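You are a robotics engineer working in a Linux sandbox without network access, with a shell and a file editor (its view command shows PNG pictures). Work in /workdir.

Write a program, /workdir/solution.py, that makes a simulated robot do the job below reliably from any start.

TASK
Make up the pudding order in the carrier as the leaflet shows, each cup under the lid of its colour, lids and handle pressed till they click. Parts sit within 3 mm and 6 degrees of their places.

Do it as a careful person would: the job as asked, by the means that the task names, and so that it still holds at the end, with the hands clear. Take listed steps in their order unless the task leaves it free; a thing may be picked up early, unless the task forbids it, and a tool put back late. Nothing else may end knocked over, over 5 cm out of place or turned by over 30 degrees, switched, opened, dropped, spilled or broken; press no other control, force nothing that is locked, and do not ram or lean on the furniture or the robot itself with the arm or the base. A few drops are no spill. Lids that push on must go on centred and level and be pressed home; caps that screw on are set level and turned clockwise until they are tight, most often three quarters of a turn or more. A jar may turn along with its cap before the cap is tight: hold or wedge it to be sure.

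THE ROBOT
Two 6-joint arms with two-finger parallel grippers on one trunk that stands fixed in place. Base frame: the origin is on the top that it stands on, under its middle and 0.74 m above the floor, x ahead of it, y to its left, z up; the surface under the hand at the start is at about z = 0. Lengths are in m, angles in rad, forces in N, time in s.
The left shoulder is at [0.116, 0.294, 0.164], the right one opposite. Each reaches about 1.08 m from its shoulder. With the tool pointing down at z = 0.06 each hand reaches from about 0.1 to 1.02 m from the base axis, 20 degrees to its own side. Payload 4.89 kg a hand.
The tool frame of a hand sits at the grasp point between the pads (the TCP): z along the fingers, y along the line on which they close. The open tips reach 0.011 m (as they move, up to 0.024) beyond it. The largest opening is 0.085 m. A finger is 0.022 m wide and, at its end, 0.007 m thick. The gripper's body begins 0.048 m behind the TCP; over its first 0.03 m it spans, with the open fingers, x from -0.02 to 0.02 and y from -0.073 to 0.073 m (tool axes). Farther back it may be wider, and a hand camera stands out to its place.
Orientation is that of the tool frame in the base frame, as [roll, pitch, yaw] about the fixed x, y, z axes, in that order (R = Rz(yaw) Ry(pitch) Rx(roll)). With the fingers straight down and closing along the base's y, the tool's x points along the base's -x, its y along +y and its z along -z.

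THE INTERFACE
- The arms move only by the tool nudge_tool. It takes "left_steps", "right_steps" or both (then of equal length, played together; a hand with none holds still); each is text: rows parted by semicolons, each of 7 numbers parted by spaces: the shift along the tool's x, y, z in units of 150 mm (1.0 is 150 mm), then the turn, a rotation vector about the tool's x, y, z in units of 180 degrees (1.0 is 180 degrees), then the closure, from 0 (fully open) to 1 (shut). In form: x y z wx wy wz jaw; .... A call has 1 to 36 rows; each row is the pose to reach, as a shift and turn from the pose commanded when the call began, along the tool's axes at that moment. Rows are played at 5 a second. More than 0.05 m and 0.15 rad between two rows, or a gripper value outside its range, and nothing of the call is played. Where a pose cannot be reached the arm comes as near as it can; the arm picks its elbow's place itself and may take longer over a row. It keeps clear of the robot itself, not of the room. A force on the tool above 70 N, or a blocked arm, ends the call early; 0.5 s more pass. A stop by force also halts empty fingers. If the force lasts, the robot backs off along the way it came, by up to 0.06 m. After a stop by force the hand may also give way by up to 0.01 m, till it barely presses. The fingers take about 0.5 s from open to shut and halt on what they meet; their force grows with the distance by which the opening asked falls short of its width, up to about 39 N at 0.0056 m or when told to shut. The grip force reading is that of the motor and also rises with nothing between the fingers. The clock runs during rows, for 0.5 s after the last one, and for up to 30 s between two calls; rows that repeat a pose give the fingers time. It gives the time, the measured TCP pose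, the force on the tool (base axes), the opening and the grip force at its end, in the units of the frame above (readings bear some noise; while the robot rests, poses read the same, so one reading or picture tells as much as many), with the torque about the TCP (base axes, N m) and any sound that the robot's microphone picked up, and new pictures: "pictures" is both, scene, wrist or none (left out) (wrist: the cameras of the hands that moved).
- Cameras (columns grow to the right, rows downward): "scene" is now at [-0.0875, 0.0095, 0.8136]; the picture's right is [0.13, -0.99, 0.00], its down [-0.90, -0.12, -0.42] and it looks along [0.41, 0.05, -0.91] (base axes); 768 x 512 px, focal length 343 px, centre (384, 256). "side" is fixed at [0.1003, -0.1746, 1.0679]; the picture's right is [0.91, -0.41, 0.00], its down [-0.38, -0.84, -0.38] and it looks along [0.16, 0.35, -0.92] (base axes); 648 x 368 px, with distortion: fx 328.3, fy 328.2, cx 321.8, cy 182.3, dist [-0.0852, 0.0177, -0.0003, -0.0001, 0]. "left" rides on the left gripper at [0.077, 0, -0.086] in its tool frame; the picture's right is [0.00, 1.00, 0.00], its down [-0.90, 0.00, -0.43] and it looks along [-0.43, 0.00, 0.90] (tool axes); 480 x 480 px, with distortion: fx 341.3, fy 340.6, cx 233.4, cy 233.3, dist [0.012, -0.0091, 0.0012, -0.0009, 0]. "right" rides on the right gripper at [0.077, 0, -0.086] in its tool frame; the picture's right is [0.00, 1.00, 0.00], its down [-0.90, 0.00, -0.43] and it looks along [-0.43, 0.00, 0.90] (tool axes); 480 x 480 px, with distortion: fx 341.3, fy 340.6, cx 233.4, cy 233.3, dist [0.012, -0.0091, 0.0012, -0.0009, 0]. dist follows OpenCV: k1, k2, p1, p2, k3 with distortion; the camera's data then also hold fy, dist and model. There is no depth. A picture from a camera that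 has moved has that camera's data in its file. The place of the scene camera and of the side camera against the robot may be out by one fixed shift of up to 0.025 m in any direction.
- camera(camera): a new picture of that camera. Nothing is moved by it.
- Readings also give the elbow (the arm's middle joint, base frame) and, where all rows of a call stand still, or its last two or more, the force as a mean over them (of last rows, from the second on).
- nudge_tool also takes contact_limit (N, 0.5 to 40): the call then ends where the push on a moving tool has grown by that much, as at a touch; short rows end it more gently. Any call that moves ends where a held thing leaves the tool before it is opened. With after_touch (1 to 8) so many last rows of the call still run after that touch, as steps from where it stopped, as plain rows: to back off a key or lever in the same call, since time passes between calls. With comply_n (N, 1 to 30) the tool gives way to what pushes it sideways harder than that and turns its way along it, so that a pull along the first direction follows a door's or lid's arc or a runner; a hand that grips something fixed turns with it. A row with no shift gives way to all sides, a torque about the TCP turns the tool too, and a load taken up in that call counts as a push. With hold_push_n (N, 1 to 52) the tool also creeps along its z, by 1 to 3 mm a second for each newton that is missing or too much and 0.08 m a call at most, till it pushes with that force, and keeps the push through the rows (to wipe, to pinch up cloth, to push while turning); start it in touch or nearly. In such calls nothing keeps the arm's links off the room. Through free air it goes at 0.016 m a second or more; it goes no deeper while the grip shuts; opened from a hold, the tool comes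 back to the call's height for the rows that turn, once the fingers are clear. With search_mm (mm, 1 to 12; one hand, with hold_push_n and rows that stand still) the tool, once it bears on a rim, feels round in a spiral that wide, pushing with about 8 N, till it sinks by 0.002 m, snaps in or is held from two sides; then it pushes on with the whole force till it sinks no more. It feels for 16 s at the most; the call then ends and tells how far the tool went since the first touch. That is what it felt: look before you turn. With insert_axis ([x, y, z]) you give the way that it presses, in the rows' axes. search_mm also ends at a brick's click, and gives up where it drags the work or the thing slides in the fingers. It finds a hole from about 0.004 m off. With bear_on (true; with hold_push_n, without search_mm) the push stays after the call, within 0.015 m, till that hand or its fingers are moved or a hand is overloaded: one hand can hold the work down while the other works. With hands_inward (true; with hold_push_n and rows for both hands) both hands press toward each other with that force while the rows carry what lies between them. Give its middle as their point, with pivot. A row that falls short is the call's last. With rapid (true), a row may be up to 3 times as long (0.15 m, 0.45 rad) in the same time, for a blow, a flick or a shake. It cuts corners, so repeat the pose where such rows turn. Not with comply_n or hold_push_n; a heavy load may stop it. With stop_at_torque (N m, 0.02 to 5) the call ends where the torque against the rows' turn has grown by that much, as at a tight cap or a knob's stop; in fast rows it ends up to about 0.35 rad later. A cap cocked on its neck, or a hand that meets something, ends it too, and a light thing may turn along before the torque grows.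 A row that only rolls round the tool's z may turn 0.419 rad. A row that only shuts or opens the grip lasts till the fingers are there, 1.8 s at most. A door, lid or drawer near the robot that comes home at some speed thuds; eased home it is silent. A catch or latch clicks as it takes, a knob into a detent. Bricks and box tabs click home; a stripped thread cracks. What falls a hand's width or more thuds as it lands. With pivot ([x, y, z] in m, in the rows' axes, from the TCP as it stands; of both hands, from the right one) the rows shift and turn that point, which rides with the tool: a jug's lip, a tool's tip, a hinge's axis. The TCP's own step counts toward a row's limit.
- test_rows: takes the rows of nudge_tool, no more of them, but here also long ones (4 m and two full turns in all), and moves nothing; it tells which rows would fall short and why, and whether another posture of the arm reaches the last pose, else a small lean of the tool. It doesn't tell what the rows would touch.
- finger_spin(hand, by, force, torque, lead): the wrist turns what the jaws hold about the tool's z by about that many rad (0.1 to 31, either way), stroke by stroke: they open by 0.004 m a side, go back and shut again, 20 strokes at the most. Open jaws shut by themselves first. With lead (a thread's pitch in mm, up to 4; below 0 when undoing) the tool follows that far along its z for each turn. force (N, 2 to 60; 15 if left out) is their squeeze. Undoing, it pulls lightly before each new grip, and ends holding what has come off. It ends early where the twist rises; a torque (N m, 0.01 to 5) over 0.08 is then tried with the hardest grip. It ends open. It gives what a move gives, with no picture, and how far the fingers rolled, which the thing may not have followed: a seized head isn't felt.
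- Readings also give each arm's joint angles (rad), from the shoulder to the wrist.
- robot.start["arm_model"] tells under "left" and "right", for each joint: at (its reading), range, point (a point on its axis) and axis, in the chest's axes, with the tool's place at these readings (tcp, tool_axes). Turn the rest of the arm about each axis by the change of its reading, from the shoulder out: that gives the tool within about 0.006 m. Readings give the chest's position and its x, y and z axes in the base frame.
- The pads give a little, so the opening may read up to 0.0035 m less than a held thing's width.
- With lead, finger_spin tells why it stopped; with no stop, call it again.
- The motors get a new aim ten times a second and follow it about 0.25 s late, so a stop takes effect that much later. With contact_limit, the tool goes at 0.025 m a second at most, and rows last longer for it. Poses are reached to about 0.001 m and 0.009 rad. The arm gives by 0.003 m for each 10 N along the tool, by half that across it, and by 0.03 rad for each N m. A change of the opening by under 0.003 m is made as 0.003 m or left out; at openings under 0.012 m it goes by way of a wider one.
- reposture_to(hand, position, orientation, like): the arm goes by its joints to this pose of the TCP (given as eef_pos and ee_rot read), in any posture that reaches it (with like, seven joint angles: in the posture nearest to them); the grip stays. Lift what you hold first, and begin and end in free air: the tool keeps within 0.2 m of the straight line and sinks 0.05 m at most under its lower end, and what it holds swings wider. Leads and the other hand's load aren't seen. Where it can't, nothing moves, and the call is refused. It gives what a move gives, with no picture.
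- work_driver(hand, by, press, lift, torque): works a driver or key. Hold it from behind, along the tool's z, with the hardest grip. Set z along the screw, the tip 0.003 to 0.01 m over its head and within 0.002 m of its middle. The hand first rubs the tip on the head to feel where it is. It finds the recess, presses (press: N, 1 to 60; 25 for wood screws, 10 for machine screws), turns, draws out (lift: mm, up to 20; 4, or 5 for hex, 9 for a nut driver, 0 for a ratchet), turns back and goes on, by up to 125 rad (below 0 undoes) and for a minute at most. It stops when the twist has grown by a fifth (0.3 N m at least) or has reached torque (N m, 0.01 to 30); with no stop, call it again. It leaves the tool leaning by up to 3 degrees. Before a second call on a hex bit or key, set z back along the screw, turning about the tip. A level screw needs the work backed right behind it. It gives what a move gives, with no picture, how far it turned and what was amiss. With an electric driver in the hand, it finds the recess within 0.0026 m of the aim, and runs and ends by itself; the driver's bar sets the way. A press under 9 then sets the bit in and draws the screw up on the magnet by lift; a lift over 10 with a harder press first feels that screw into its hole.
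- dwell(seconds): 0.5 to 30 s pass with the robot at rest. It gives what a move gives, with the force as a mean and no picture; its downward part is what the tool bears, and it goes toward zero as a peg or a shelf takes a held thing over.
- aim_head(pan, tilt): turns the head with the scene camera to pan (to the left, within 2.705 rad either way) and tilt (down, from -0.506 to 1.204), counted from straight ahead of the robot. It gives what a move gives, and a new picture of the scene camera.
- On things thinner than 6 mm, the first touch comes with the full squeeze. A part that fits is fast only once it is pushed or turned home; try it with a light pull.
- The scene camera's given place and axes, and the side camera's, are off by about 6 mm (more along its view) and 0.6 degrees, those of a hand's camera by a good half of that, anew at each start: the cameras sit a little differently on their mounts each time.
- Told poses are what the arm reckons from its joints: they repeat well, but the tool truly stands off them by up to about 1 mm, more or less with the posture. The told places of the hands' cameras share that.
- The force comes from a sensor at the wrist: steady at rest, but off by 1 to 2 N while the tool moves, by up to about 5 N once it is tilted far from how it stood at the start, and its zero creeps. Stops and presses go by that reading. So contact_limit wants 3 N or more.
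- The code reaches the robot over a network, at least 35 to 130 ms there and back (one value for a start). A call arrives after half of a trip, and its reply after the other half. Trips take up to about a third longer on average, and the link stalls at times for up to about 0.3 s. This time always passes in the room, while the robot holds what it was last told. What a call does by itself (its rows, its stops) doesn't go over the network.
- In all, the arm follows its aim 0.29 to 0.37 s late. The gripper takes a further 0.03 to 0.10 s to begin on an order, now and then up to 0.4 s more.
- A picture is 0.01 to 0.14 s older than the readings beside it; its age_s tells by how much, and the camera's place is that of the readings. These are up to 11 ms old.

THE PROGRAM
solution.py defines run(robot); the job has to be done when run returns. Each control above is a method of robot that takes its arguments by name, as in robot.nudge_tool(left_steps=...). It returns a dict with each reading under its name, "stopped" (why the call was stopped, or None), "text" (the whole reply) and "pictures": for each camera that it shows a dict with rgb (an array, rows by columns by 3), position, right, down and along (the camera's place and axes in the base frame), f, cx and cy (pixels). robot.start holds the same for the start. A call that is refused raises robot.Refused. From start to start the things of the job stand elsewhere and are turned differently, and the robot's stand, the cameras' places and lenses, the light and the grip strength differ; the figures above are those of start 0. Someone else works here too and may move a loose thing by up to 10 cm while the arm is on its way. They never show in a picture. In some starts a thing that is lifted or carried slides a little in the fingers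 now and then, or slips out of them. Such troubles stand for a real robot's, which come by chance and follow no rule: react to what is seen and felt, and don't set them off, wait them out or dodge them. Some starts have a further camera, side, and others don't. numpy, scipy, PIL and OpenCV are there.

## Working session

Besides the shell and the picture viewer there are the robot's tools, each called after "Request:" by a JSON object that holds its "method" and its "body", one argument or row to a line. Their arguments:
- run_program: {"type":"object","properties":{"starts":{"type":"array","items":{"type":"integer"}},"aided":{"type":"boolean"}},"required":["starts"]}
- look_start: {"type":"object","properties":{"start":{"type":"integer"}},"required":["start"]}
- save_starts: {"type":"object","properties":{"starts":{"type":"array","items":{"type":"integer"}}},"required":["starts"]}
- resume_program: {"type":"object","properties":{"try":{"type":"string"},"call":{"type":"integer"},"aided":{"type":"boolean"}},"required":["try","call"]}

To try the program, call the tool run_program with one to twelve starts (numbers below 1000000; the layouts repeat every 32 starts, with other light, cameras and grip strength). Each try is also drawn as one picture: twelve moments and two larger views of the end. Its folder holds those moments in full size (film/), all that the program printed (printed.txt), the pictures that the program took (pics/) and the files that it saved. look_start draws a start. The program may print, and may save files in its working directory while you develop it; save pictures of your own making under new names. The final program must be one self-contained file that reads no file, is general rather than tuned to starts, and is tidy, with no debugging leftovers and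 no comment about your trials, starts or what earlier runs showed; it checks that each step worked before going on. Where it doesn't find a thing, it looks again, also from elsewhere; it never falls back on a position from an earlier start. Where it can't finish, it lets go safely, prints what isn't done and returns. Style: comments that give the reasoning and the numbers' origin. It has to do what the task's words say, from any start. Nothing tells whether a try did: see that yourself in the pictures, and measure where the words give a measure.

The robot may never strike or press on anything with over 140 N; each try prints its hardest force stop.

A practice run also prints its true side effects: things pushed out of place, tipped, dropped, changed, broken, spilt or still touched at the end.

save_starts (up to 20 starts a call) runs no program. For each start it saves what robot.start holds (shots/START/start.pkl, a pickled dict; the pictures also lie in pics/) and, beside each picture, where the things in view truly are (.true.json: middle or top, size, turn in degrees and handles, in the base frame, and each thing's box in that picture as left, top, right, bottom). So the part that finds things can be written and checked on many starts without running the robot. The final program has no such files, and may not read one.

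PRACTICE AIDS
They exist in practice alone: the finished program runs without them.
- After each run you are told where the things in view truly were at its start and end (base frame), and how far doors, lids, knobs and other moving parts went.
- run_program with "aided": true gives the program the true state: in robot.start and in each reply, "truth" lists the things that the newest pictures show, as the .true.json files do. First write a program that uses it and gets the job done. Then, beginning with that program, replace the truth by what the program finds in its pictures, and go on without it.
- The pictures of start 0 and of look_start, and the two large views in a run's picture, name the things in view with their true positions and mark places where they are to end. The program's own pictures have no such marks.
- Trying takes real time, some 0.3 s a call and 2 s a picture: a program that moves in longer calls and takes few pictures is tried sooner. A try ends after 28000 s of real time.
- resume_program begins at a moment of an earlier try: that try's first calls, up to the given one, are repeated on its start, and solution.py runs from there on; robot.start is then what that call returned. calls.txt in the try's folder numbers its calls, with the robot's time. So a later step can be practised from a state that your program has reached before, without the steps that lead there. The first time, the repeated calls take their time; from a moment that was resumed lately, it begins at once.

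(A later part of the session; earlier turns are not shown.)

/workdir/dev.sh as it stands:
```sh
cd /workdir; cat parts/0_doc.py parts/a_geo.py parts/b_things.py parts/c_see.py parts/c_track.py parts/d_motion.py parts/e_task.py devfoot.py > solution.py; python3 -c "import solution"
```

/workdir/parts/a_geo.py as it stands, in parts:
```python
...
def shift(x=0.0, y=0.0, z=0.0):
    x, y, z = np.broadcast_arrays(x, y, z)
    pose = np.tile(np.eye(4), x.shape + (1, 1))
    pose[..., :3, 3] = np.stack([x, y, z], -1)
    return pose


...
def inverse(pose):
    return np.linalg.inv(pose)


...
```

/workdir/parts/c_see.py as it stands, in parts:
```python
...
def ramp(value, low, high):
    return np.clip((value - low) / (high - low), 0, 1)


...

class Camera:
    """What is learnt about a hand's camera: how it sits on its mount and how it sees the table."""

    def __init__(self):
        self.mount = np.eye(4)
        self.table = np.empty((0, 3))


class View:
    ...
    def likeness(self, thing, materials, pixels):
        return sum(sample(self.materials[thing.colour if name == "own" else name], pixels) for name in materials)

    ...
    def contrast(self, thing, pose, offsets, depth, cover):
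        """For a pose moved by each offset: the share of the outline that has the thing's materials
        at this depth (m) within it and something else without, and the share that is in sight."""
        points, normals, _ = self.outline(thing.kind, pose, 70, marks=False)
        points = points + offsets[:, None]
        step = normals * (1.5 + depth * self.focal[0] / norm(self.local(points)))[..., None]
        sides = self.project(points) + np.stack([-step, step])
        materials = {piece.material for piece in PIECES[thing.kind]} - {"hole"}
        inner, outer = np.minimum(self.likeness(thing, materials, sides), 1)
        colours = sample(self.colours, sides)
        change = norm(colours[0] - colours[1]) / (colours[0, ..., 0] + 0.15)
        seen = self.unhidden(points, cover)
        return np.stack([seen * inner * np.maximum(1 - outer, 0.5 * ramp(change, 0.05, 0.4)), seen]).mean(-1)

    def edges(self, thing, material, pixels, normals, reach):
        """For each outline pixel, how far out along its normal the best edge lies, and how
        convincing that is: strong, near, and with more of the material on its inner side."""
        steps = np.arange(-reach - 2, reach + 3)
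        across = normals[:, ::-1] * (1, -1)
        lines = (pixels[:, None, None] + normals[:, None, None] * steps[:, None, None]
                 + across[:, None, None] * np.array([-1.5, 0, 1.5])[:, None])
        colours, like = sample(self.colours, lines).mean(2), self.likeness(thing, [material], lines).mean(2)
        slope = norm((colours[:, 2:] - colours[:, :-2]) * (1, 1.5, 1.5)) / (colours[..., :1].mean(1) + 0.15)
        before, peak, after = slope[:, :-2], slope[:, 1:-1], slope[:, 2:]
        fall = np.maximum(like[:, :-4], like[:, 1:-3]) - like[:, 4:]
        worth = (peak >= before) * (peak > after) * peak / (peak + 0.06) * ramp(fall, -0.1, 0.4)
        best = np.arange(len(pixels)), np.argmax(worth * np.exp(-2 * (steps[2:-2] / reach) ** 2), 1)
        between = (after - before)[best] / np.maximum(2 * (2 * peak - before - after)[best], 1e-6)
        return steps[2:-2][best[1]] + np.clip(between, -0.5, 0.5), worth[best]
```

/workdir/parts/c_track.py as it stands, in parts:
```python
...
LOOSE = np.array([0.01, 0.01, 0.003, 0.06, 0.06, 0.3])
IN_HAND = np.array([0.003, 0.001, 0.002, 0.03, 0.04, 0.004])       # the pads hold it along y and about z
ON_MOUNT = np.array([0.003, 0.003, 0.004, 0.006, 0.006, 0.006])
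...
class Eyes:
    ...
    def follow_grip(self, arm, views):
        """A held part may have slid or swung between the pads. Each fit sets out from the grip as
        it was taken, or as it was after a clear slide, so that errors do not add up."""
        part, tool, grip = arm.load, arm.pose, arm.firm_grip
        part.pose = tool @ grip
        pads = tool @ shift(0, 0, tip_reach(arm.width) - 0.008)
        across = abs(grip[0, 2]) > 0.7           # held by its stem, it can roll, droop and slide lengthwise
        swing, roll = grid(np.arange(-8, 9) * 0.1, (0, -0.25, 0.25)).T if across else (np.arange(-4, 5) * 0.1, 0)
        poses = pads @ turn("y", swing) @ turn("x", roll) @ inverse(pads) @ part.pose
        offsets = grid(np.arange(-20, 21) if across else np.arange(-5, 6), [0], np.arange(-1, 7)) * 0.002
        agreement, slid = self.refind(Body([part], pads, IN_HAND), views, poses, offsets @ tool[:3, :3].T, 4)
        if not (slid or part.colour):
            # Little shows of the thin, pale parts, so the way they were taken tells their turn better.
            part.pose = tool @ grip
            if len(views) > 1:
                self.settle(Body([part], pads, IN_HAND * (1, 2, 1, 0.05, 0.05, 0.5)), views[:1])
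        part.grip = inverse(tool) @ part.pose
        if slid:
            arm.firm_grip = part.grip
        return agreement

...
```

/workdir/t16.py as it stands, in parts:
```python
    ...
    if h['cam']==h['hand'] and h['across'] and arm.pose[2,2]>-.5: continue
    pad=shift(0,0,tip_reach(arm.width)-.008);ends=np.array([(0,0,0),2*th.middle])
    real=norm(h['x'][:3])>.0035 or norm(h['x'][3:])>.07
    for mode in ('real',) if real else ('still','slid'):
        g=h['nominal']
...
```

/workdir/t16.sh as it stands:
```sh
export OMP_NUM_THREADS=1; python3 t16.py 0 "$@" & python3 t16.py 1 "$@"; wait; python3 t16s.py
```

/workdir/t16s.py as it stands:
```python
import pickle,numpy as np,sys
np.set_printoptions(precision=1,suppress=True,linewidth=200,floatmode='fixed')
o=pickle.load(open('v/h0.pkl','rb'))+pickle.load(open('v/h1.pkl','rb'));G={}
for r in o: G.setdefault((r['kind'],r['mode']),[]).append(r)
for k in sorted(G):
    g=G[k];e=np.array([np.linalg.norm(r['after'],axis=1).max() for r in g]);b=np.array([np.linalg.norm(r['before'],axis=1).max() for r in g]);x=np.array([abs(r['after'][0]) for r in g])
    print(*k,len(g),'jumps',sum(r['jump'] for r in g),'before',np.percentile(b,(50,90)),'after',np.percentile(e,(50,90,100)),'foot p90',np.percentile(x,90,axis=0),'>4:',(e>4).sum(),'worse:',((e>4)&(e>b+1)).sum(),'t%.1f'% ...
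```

View /workdir/v/m1.png

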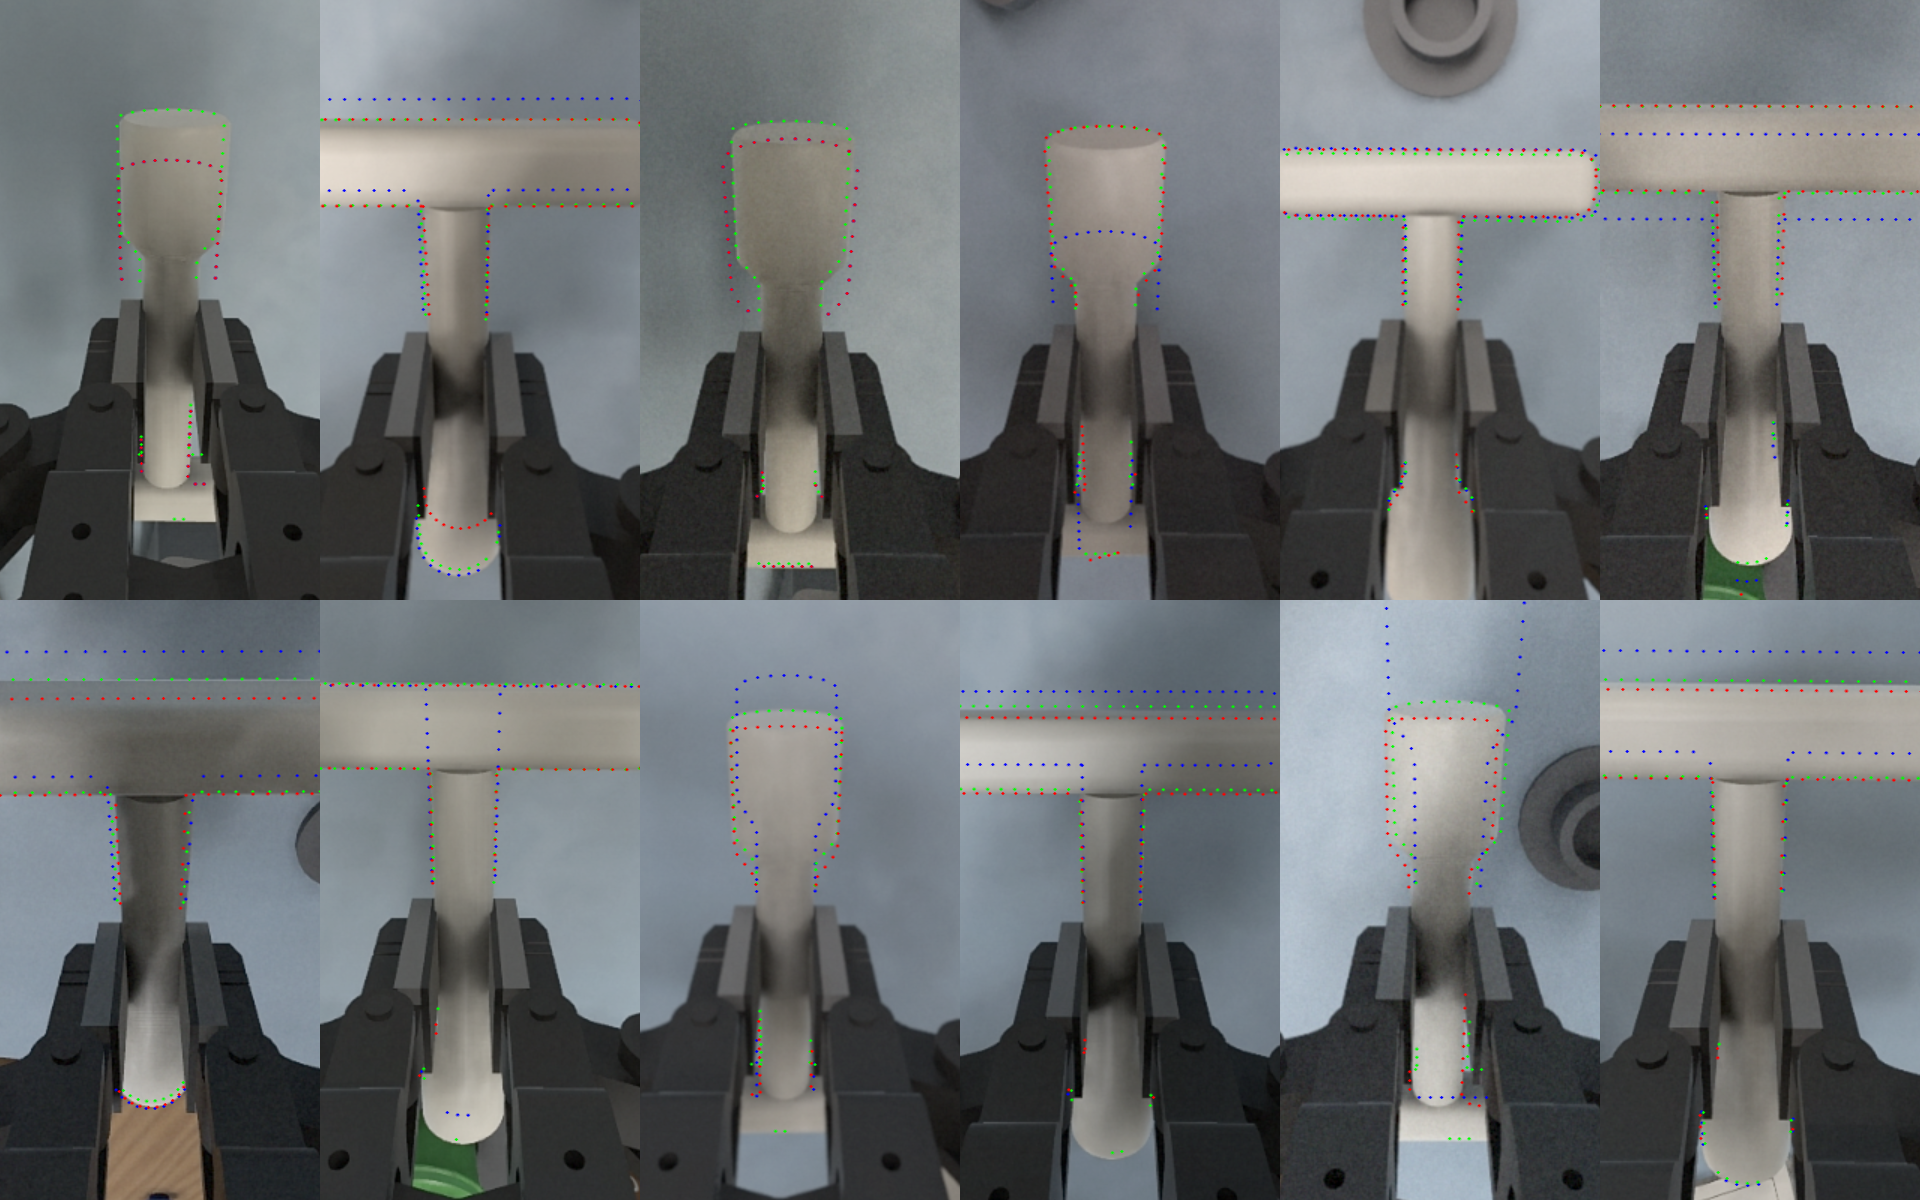

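View /workdir/v/m.png

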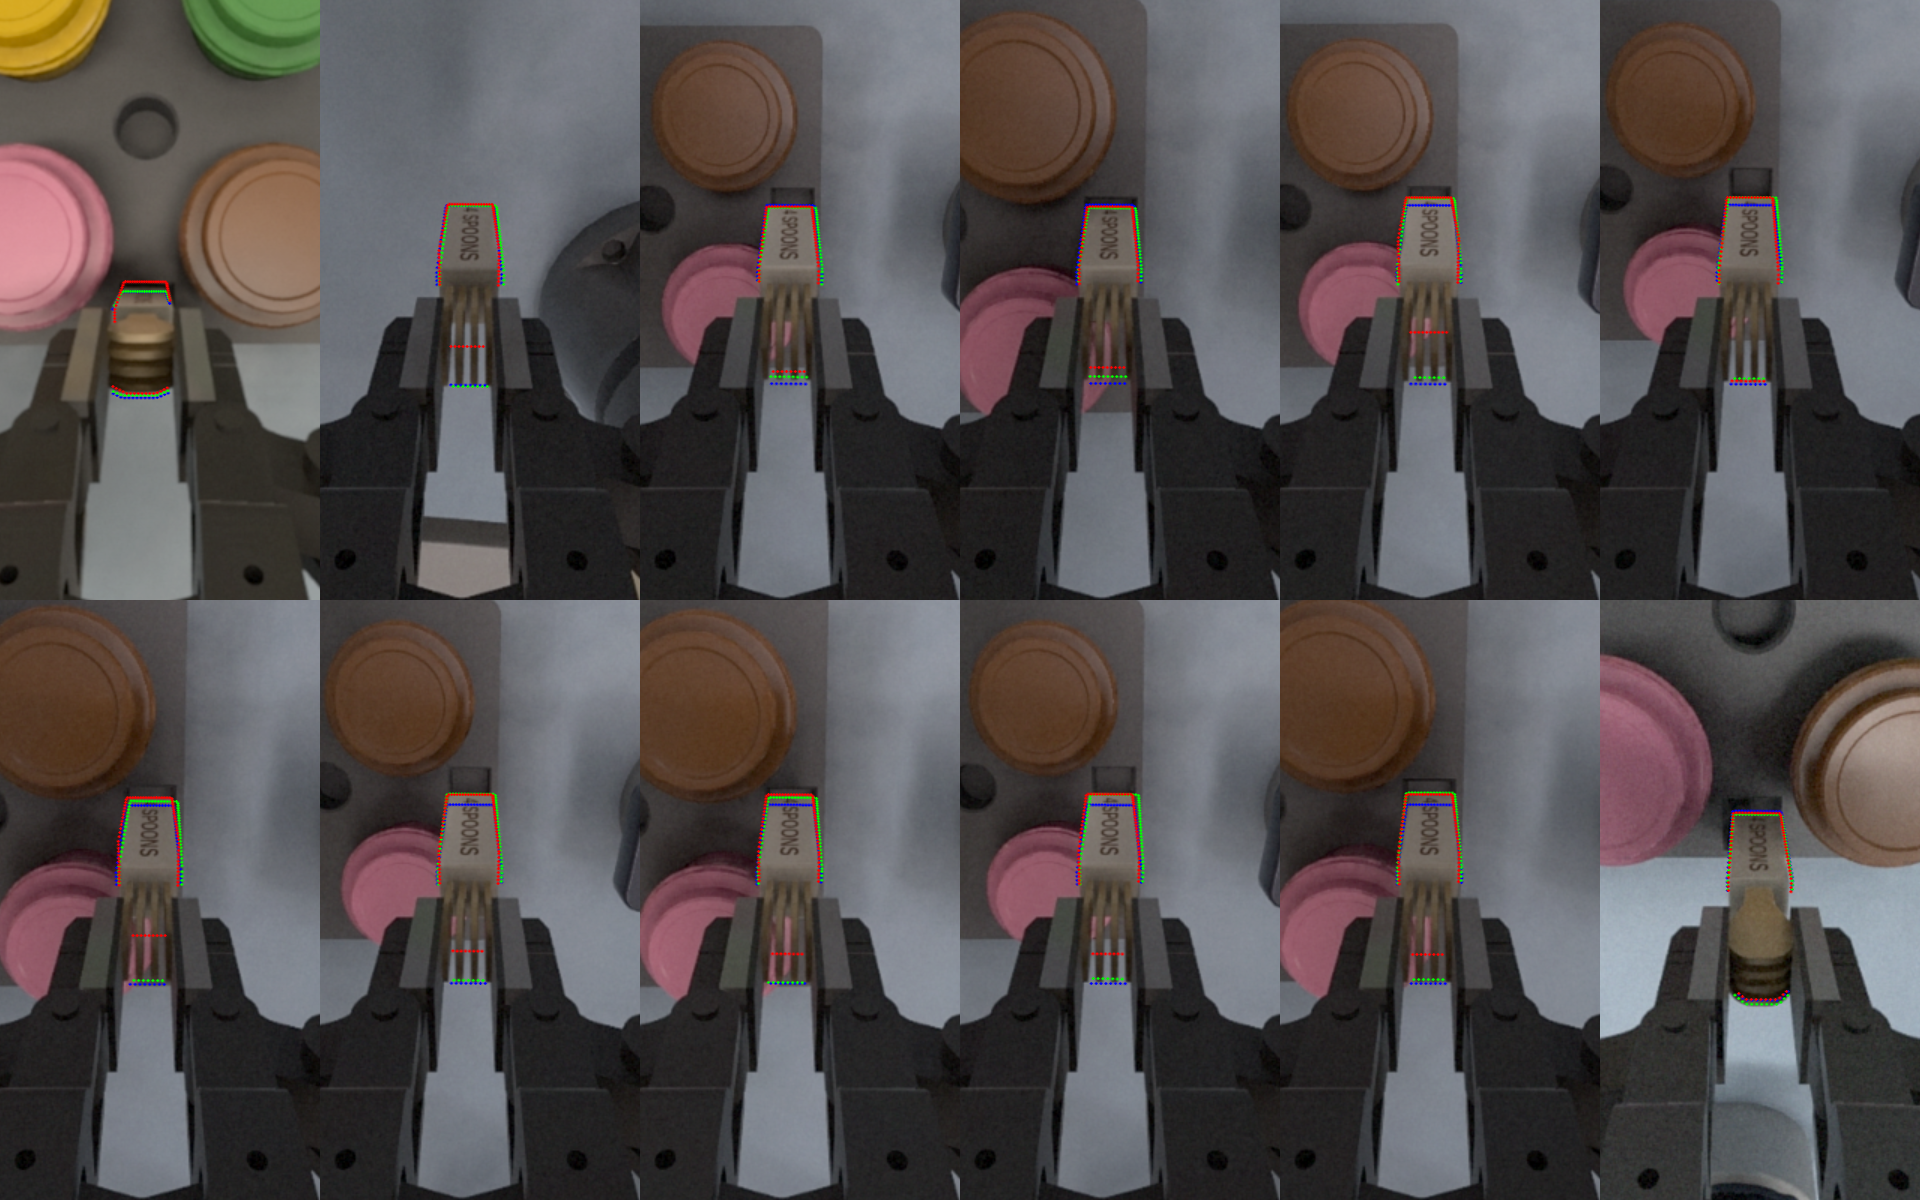

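```bash
cd /workdir && python3 - <<'E'
p='parts/c_track.py';s=open(p).read()
a=s.index('        if not (slid or part.colour):');b=s.index('        part.grip = inverse(tool) @ part.pose')
s=s[:a]+s[b:]
s=s.replace("0.03, 0.04, 0.004])","0.03, 0.04, 0.002])")
open(p,'w').write(s)
p='parts/c_see.py';s=open(p).read()
s=s.replace("* ramp(fall, -0.1, 0.4)","* np.maximum(ramp(fall, -0.1, 0.4), FLOOR * washed_out(thing))")
s=s.replace("        inner, outer = np.minimum(self.likeness(thing, materials, sides), 1)\n","        inner, outer = np.minimum(self.likeness(thing, materials, sides), 1)\n        inner = np.maximum(inner, FLOOR2 * washed_out(thing))\n")
s=s.replace("class Camera:",'''FLOOR, FLOOR2 = 0.6, 0.5


def washed_out(thing):
    """A pale part in a hand is shaded by it and may have the pale wall behind it: its colour tells little."""
    return thing.grip is not None and not thing.colour


class Camera:''')
open(p,'w').write(s)
s=open('t16.py').read()
s=s.replace("    pad=shift(0,0,tip","    if not th.colour and len(views)<2: continue\n    pad=shift(0,0,tip")
s=s.replace("for mode in ('real',) if real else ('still','slid'):","for mode in ('real',) if real else ('still','slid','slid','slid') if not th.colour else ('still','slid'):")
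open('t16.py','w').write(s)
s=open('t16s.py').read()
s=s.replace("x=np.array([abs(r['after'][0]) for r in g])","x=np.array([abs(r['after'][int('across' in k[0])]) for r in g])")
open('t16s.py','w').write(s)
E
for o in "FLOOR=0;FLOOR2=0" "FLOOR=.6;FLOOR2=.5" "FLOOR=1;FLOOR2=.5"  "FLOOR=1;FLOOR2=1"; do echo $o; sh t16.sh handle 3 "$o"; done
```

```text
FLOOR=0;FLOOR2=0
handle across joint real 2 jumps 2 before [55.6 55.6] after [9.4 9.5 9.5] foot p90 [7.7 2.5 5.8] >4: 2 worse: 0 t0.4 []
handle across joint slid 78 jumps 70 before [18.1 40.8] after [ 3.7 10.6 16.2] foot p90 [5.6 0.4 2.9] >4: 36 worse: 5 t0.4 ['79:119', '65:77', '84:82', '84:84', '84:84']
handle across joint still 26 jumps 2 before [1.1 2.6] after [1.0 2.4 3.3] foot p90 [1.7 0.7 1.7] >4: 0 worse: 0 t0.4 []
handle joint slid 69 jumps 50 before [ 9.8 23.8] after [ 2.1 13.3 56.5] foot p90 [12.2  1.0  5.1] >4: 25 worse: 5 t0.1 ['60:76', '77:86', '68:75', '65:81', '65:81']
handle joint still 23 jumps 0 before [1.3 2.6] after [1.1 2.1 3.1] foot p90 [1.1 1.5 1.5] >4: 0 worse: 0 t0.1 []
FLOOR=.6;FLOOR2=.5
handle across joint real 2 jumps 2 before [55.6 55.6] after [9.4 9.5 9.5] foot p90 [7.7 2.5 5.8] >4: 2 worse: 0 t0.4 []
handle across joint slid 78 jumps 70 before [18.1 40.8] after [ 3.7 10.6 16.2] foot p90 [5.6 0.4 2.9] >4: 36 worse: 5 t0.4 ['79:119', '65:77', '84:82', '84:84', '84:84']
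handle across joint still 26 jumps 2 before [1.1 2.6] after [1.0 2.4 3.3] foot p90 [1.7 0.7 1.7] >4: 0 worse: 0 t0.4 []
handle joint slid 69 jumps 50 before [ 9.8 23.8] after [ 2.1 13.3 56.5] foot p90 [12.2  1.0  5.1] >4: 25 worse: 5 t0.1 ['60:76', '77:86', '68:75', '65:81', '65:81']
handle joint still 23 jumps 0 before [1.3 2.6] after [1.1 2.1 3.1] foot p90 [1.1 1.5 1.5] >4: 0 worse: 0 t0.1 []
FLOOR=1;FLOOR2=.5
handle across joint real 2 jumps 2 before [55.6 55.6] after [9.4 9.5 9.5] foot p90 [7.7 2.5 5.8] >4: 2 worse: 0 t0.4 []
handle across joint slid 78 jumps 70 before [18.1 40.8] after [ 3.7 10.6 16.2] foot p90 [5.6 0.4 2.9] >4: 36 worse: 5 t0.4 ['79:119', '65:77', '84:82', '84:84', '84:84']
handle across joint still 26 jumps 2 before [1.1 2.6] after [1.0 2.4 3.3] foot p90 [1.7 0.7 1.7] >4: 0 worse: 0 t0.4 []
handle joint slid 69 jumps 50 before [ 9.8 23.8] after [ 2.1 13.3 56.5] foot p90 [12.2  1.0  5.1] >4: 25 worse: 5 t0.1 ['60:76', '77:86', '68:75', '65:81', '65:81']
handle joint still 23 jumps 0 before [1.3 2.6] after [1.1 2.1 3.1] foot p90 [1.1 1.5 1.5] >4: 0 worse: 0 t0.1 []
FLOOR=1;FLOOR2=1
handle across joint real 2 jumps 2 before [55.6 55.6] after [9.4 9.5 9.5] foot p90 [7.7 2.5 5.8] >4: 2 worse: 0 t0.4 []
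handle across joint slid 78 jumps 70 before [18.1 40.8] after [ 3.7 10.6 16.2] foot p90 [5.6 0.4 2.9] >4: 36 worse: 5 t0.4 ['79:119', '65:77', '84:82', '84:84', '84:84']
handle across joint still 26 jumps 2 before [1.1 2.6] after [1.0 2.4 3.3] foot p90 [1.7 0.7 1.7] >4: 0 worse: 0 t0.4 []
handle joint slid 69 jumps 50 before [ 9.8 23.8] after [ 2.1 13.3 56.5] foot p90 [12.2  1.0  5.1] >4: 25 worse: 5 t0.1 ['60:76', '77:86', '68:75', '65:81', '65:81']
handle joint still 23 jumps 0 before [1.3 2.6] after [1.1 2.1 3.1] foot p90 [1.1 1.5 1.5] >4: 0 worse: 0 t0.1 []
```

```bash
cd /workdir && ls && wc -l parts/* && cat dev.sh && cat parts/0_doc.py parts/a_geo.py parts/b_things.py
```

```text
aided.sh
an4.py
bel.py
cal
cs.py
cs2.py
dbg.py
dev.sh
devfoot.py
e1.py
e2.py
e3.py
e4.py
explib.py
fake.py
fall.sh
fz.py
g.py
gap.py
held.pkl
kin0.py
lay.py
layouts.json
lg.py
m.py
mkcal.py
mkheld.py
mklay.py
mont.py
mont2.py
notes.txt
off.py
old
p.sh
parts
pics
runs
sh.py
shots
solution.py
start0
stub.py
stub_eyes.py
t1.py
t10.py
t11.py
t11.sh
t12.py
t13.py
t14.py
t15.py
t16.py
t16.sh
t16s.py
t16v.py
t2.py
t3.py
t4.py
t5.py
t6.py
t7.py
t8.py
t9.py
t9.sh
t9s.py
v
    8 parts/0_doc.py
  196 parts/a_geo.py
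  124 parts/b_things.py
  233 parts/c_see.py
  311 parts/c_track.py
  292 parts/d_motion.py
  585 parts/e_task.py
 1749 total
cd /workdir; cat parts/0_doc.py parts/a_geo.py parts/b_things.py parts/c_see.py parts/c_track.py parts/d_motion.py parts/e_task.py devfoot.py > solution.py; python3 -c "import solution"
"""Makes up the pudding order: four cups, their lids, the spoon pack and the handle go into the carrier.

The cameras of the hands find every thing by its colour and measure it by laying its outline on
the edges in the pictures. Each part is looked at again just before it is gripped and just
before it goes in, is lowered by feel, and counts as done only when it has clicked or is seen
in its place. After any setback the hands clear away, the table is surveyed anew and the step is
tried again. Lengths are in m, angles in rad, forces in N.
"""
import contextlib
import itertools
from collections import namedtuple

import cv2
import numpy as np
from scipy.spatial.transform import Rotation

PI = np.pi
HANDS = ("left", "right")


# ----------------------------------------------------------------------------
# Poses: 4 x 4 matrices, singly or in stacks
# ----------------------------------------------------------------------------

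def shift(x=0.0, y=0.0, z=0.0):
    x, y, z = np.broadcast_arrays(x, y, z)
    pose = np.tile(np.eye(4), x.shape + (1, 1))
    pose[..., :3, 3] = np.stack([x, y, z], -1)
    return pose


def turn(axis, angle):
    i, j = {"x": (1, 2), "y": (2, 0), "z": (0, 1)}[axis]
    pose = np.tile(np.eye(4), np.shape(angle) + (1, 1))
    pose[..., i, i] = pose[..., j, j] = np.cos(angle)
    pose[..., j, i] = np.sin(angle)
    pose[..., i, j] = -np.sin(angle)
    return pose


def from_vector(vector):
    """The pose of a shift (first three numbers) and a rotation vector (last three)."""
    pose = shift(*vector[:3])
    pose[:3, :3] = Rotation.from_rotvec(vector[3:]).as_matrix()
    return pose


def to_vector(pose):
    return np.concatenate([pose[..., :3, 3], Rotation.from_matrix(pose[..., :3, :3]).as_rotvec()], -1)


def inverse(pose):
    return np.linalg.inv(pose)


def apply(pose, points):
    return points @ np.swapaxes(pose[..., :3, :3], -1, -2) + pose[..., None, :3, 3]


def norm(vectors):
    return np.sqrt(np.sum(np.square(vectors), -1))


def unit(vectors):
    return vectors / np.maximum(norm(vectors), 1e-12)[..., None]


def wrap(angle, period=2 * PI):
    return (angle + period / 2) % period - period / 2


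def heading(pose):
    return np.arctan2(pose[..., 1, 0], pose[..., 0, 0])


def slant(pose):
    """The angle between a thing's own z axis and the vertical."""
    return np.arccos(np.clip(pose[..., 2, 2], -1, 1))


def downward(yaw=0.0, lean=0.0):
    """Fingers down. At yaw 0 the camera is on the robot's side; a positive lean raises it."""
    return turn("z", yaw) @ turn("y", PI + np.asarray(lean))


def grid(*axes):
    """Every combination of the values, one to a row."""
    return np.stack(np.meshgrid(*axes, indexing="ij"), -1).reshape(-1, len(axes))


def segment_distance(points, start, end):
    along = end - start
    share = np.sum((points - start) * along, -1) / np.maximum(np.sum(along * along, -1), 1e-12)
    return norm(points - start - np.clip(share, 0, 1)[..., None] * along)


# ----------------------------------------------------------------------------
# The robot's shape and kinematics
# ----------------------------------------------------------------------------

# Link lengths as robot.start["arm_model"] gives them: upper arm, forearm, the wrist's offset
# to the side, the link between the wrist's axes, and from there to the grasp point.
UPPER_ARM, FOREARM, WRIST_SIDE, WRIST_LINK, TOOL_LENGTH = 0.425, 0.392, 0.134, 0.1, 0.242
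FULL_OPENING = 0.085
MIRROR = np.diag([1.0, -1.0, 1.0, 1.0])

# A hand's camera in the tool frame, and the middle of the part of its view that no finger hides.
CAMERA_PLACE, CLEAR_SIGHT = np.array([0.077, 0.0, -0.086]), np.array([-0.26, 0.0, 0.966])

# The post of the head as capsules (start, end, radius): foot, plate and pole.
HEAD_POST = [(np.array(start), np.array(end), radius) for start, end, radius in (
    ((0.0, 0.0, 0.0), (0.0, 0.0, 0.08), 0.047),
    ((0.045, 0.0, 0.125), (-0.09, 0.0, 0.125), 0.03),
    ((-0.01, 0.0, 0.13), (-0.12, 0.0, 0.8), 0.025))]


def tip_reach(opening):
    """How far the tips stand beyond the grasp point: they swing on a 57 mm link."""
    return np.sqrt(0.057 ** 2 - (opening / 2 - 0.0055) ** 2) - 0.0325


def hand_balls(opening):
    """The gripper as balls (x, y, z, radius) in the tool frame, measured from side views."""
    inner, tip = opening / 2, tip_reach(opening)
    knuckle = np.array([0.0, 0.06, -0.072 - 0.3 * opening])
    joint = np.array([0.0, inner + 0.017, tip - 0.051])
    finger = [(x, inner + out, tip, 0.0) for x in (-0.011, 0.011) for out in (0.0, 0.007)]
    finger += [(x, inner + 0.0035, tip - 0.004, 0.004) for x in (-0.007, 0.0, 0.007)]
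    finger += [(x, inner + 0.0065, tip - back, 0.0065)
               for x in (-0.005, 0.005) for back in (0.012, 0.022, 0.032)]
    finger += [(*(joint + share * (knuckle - joint)), 0.013) for share in (0, 0.33, 0.67, 1)]
    finger += [(0.0, inner / 2 + 0.013, tip / 2 - 0.06, 0.018), (0.0, 0.022, -0.075, 0.024)]
    finger = np.array(finger)
    body = [(0, 0, -0.115, 0.041), (0, 0, -0.145, 0.041),
            (0.083, 0, -0.099, 0.021), (0.055, 0, -0.112, 0.013),      # camera and its stalk
            (-0.042, 0, -0.097, 0.023), (-0.042, 0, -0.112, 0.023)]    # box at the back
    return np.vstack([finger, finger * [1, -1, 1, 1], body])


# Which of those balls make convex pieces: each finger's end and its links; body, camera and box.
FINGER_PIECES = [slice(0, 14), slice(13, 19), slice(19, 33), slice(32, 38)]
BODY_PIECES = [slice(38, 40), slice(40, 42), slice(42, 44)]


class Kinematics:
    """One arm in its usual posture: elbow up, wrist outward. The left mirrors the right."""

    def __init__(self, start, hand):
        model = start["arm_model"][hand]
        self.shoulder = np.array(start["chest position"]) + model["point"][0]
        self.limits = np.delete(np.array(model["range"]), 2, 0)
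        self.side = 1.0 if hand == "right" else -1.0

    def solve(self, tool):
        """Joint angles for tool poses, and each pose's distance (rad) from the joints' ends."""
        local = shift(*-self.shoulder) @ tool
        if self.side < 0:
            local = MIRROR @ local @ MIRROR
        wrist = local[..., :3, 3] - TOOL_LENGTH * local[..., :3, 2]
        out = np.sqrt(np.maximum(wrist[..., 0] ** 2 + wrist[..., 1] ** 2 - WRIST_SIDE ** 2, 1e-9))
        swing = wrap(np.arctan2(wrist[..., 1], wrist[..., 0]) - np.arctan2(WRIST_SIDE, out))
        rest = turn("z", -swing) @ local @ turn("y", PI)
        pitch = np.arctan2(rest[..., 0, 2], rest[..., 2, 2])
        sideways = np.arcsin(np.clip(-rest[..., 1, 2], -1, 1))
        roll = -np.arctan2(rest[..., 1, 0], rest[..., 1, 1])
        ahead = out - WRIST_LINK * np.cos(pitch)
        up = wrist[..., 2] + WRIST_LINK * np.sin(pitch)
        elbow = np.arccos(np.clip((ahead ** 2 + up ** 2 - UPPER_ARM ** 2 - FOREARM ** 2)
                                  / (2 * UPPER_ARM * FOREARM), -1, 1))
        lift = np.arctan2(ahead, up) - np.arctan2(FOREARM * np.sin(elbow),
                                                  UPPER_ARM + FOREARM * np.cos(elbow))
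        joints = np.stack([swing, lift, elbow, lift + elbow - pitch, PI / 2 - sideways, roll], -1)
        slack = np.minimum(joints - self.limits[:, 0], self.limits[:, 1] - joints).min(-1)
        # The singular postures count as ends too: wrist stretched, wrist over the base, arm straight.
        slack = np.minimum.reduce([slack, 1.25 - np.abs(sideways), 4 * (out - 0.05), elbow - 0.2])
        return joints, slack

    def links(self, joints):
        """Capsules (start, end, radius) from the pedestal out to the flange."""
        swing, lift, elbow, bend, twist, _ = np.moveaxis(joints, -1, 0)
        zero = np.zeros_like(swing)
        forward = np.stack([np.cos(swing), self.side * np.sin(swing), zero], -1)
        inward = np.stack([-np.sin(swing), self.side * np.cos(swing), zero], -1)
        up = np.stack([zero, zero, zero + 1], -1)

        def direction(angle):
            return np.sin(angle)[..., None] * forward + np.cos(angle)[..., None] * up

        pitch = lift + elbow - bend
        base = self.shoulder + 0 * up
        at_elbow = base + UPPER_ARM * direction(lift)
        at_wrist = at_elbow + FOREARM * direction(lift + elbow)
        first = at_wrist + WRIST_SIDE * inward
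        second = first + WRIST_LINK * direction(pitch + PI / 2)
        along = np.cos(twist)[..., None] * inward - np.sin(twist)[..., None] * direction(pitch)
        return [(base - 0.164 * up, base - 0.1 * up, 0.075),
                (base - 0.1 * up, base + 0.02 * up, 0.06),
                (base + 0.04 * inward, base + 0.158 * inward, 0.06),
                (base + 0.138 * inward, at_elbow + 0.138 * inward, 0.05),
                (at_elbow + 0.027 * inward, at_elbow + 0.147 * inward, 0.058),
                (at_elbow + 0.007 * inward, at_wrist + 0.007 * inward, 0.04),
                (at_wrist - 0.013 * inward, first, 0.042),
                (first - 0.1 * (second - first), second, 0.042),
                (second - 0.02 * along, second + 0.08 * along, 0.042)]


# ----------------------------------------------------------------------------
# The things of the job. Each one's frame has its origin under its middle when it stands upright.
# Sizes are measured in rectified close-ups and between the jaws.
# ----------------------------------------------------------------------------

# The carrier has its x along the labelled front, and -y toward it.
CARRIER_HALF, CARRIER_TOP, CARRIER_FLOOR = 0.092, 0.03, 0.004
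WELL_PITCH, WELL_RADIUS, SOCKET_RADIUS = 0.046, 0.0277, 0.014
SLOT_Y, SLOT_HALF = -0.077, 0.0115
LID_SEAT = 0.06              # a lid that has clicked reaches 4 mm down over the cup's rim
LEAFLET_LEAN = 0.52          # its sheet leans back by 30 degrees from its front edge

# The leaflet's steps 2 to 5 in their order, with the wells that its view from above gives them.
WELLS = {"yellow": (-1, 1), "green": (1, 1), "pink": (-1, -1), "brown": (1, -1)}

# Solids as rounded prisms: half width in x and in y, corner radius, bottom, top.
SOLIDS = {
    "carrier": [(CARRIER_HALF, CARRIER_HALF, 0.009, 0.0, CARRIER_TOP)],
    "cup": [(0.031, 0.031, 0.031, 0.045, 0.06), (0.028, 0.028, 0.028, 0.022, 0.045),
            (0.025, 0.025, 0.025, 0.0, 0.022)],
    "lid": [(0.034, 0.034, 0.034, 0.0, 0.006), (0.027, 0.027, 0.027, 0.006, 0.016)],
    "spoons": [(0.0095, 0.0095, 0.001, 0.0, 0.055), (0.0088, 0.007, 0.001, 0.055, 0.088)],
    "handle": [(0.012, 0.012, 0.012, 0.0, 0.032), (0.007, 0.007, 0.007, 0.032, 0.104),
               (0.04, 0.008, 0.002, 0.104, 0.12)],
    "holder": [(0.03, 0.03, 0.03, 0.0, 0.003), (0.017, 0.017, 0.017, 0.0, 0.02)],
    "leaflet": [(0.21, 0.0965, 0.001, 0.0, 0.265)],
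}

# The ways in which a thing can rest on the table, the right way up first. Lying, the cup and
# the handle are propped by their wider end.
RESTS = {kind: [np.eye(4)] for kind in SOLIDS}
RESTS["cup"] += [shift(0, 0, 0.0228) @ turn("x", 1.44), shift(0, 0, 0.06) @ turn("x", PI)]
RESTS["lid"] += [shift(0, 0, 0.016) @ turn("x", PI)]
RESTS["spoons"] += [shift(0, 0, 0.0095) @ turn("x", PI / 2) @ turn("z", spin) for spin in (0, PI / 2)]
RESTS["handle"] += [shift(0, 0, 0.013) @ turn("x", 1.61)]


def ring(radius, height, count):
    angle = np.arange(count) * 2 * PI / count
    return np.stack([radius * np.cos(angle), radius * np.sin(angle), np.full(count, height)], -1)


def with_radius(points, radius):
    return np.hstack([points, np.full((len(points), 1), radius)])


# What a carried thing takes up, as balls.
CARRIED = {
    "cup": with_radius(np.vstack([ring(0.014, 0.01, 8), ring(0.021, 0.05, 8)]), 0.012),
    "lid": with_radius(ring(0.027, 0.007, 12), 0.008),
    "spoons": with_radius(np.linspace((0, 0, 0.01), (0, 0, 0.08), 5), 0.013),
    "handle": with_radius(np.vstack([np.linspace((0, 0, 0.01), (0, 0, 0.1), 6),
                                     np.linspace((-0.032, 0, 0.112), (0.032, 0, 0.112), 4)]), 0.012),
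}


class Thing:
    def __init__(self, kind, colour=None, seat=None):
        self.kind, self.colour = kind, colour
        self.name = f"{colour} {kind}" if colour else kind
        self.seat = seat         # where it belongs, in the carrier's frame
        self.pose = None         # in the base frame; None while its place is not known
        self.grip = None         # in the tool frame while it is held
        self.seated = False
        self.last_place = None   # where to begin looking once it is lost
        self.middle = np.array([0, 0, max(solid[4] for solid in SOLIDS[kind]) / 2])
        # The turns about its own axis that leave it the same.
        count = {"cup": 24, "lid": 24, "holder": 24, "spoons": 2, "handle": 2}.get(kind, 1)
        self.spins = turn("z", np.arange(count) * 2 * PI / count)
        self.round = count > 2

    @property
    def place(self):
        """Where its middle is."""
        return apply(self.pose, self.middle[None])[0]

    def lose(self):
        if self.pose is not None:
            self.last_place = self.place
        self.pose, self.grip, self.seated = None, None, False

    def distance(self, points):
        """Signed distance of points from the thing's surface."""
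        x, y, z = np.moveaxis(apply(inverse(self.pose), points), -1, 0)
        nearest = np.inf
        for half_x, half_y, corner, bottom, top in SOLIDS[self.kind]:
            dx, dy = np.abs(x) - half_x + corner, np.abs(y) - half_y + corner
            side = (np.hypot(np.maximum(dx, 0), np.maximum(dy, 0))
                    + np.minimum(np.maximum(dx, dy), 0) - corner)
            end = np.maximum(bottom - z, z - top)
            nearest = np.minimum(nearest, np.hypot(np.maximum(side, 0), np.maximum(end, 0))
                                 + np.minimum(np.maximum(side, end), 0))
        if self.kind == "leaflet":
            front = SOLIDS["leaflet"][0][1]
            nearest = np.maximum(nearest, z * np.sin(LEAFLET_LEAN) - (y + front) * np.cos(LEAFLET_LEAN))
        return nearest


class World:
    """What the robot believes about the table."""

    def __init__(self):
        self.carrier, self.leaflet, self.holder = Thing("carrier"), Thing("leaflet"), Thing("holder")
        wells = {colour: np.multiply(well, WELL_PITCH) for colour, well in WELLS.items()}
        self.cups = {colour: Thing("cup", colour, shift(*at, CARRIER_FLOOR)) for colour, at in wells.items()}
        self.lids = {colour: Thing("lid", colour, shift(*at, LID_SEAT)) for colour, at in wells.items()}
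        self.spoons = Thing("spoons", seat=shift(0, SLOT_Y, CARRIER_FLOOR))
        self.handle = Thing("handle", seat=shift(0, 0, CARRIER_FLOOR))
        self.parts = [*self.cups.values(), *self.lids.values(), self.spoons, self.handle]
        self.things = [self.leaflet, self.carrier, *self.parts, self.holder]

    def seat_of(self, part):
        return self.carrier.pose @ part.seat

    def follow_carrier(self):
        """What sits in the carrier goes where the carrier goes."""
        for part in self.parts:
            if part.seated:
                part.pose = None if self.carrier.pose is None else self.seat_of(part)

    def known(self):
        return [thing for thing in self.things if thing.pose is not None]
```

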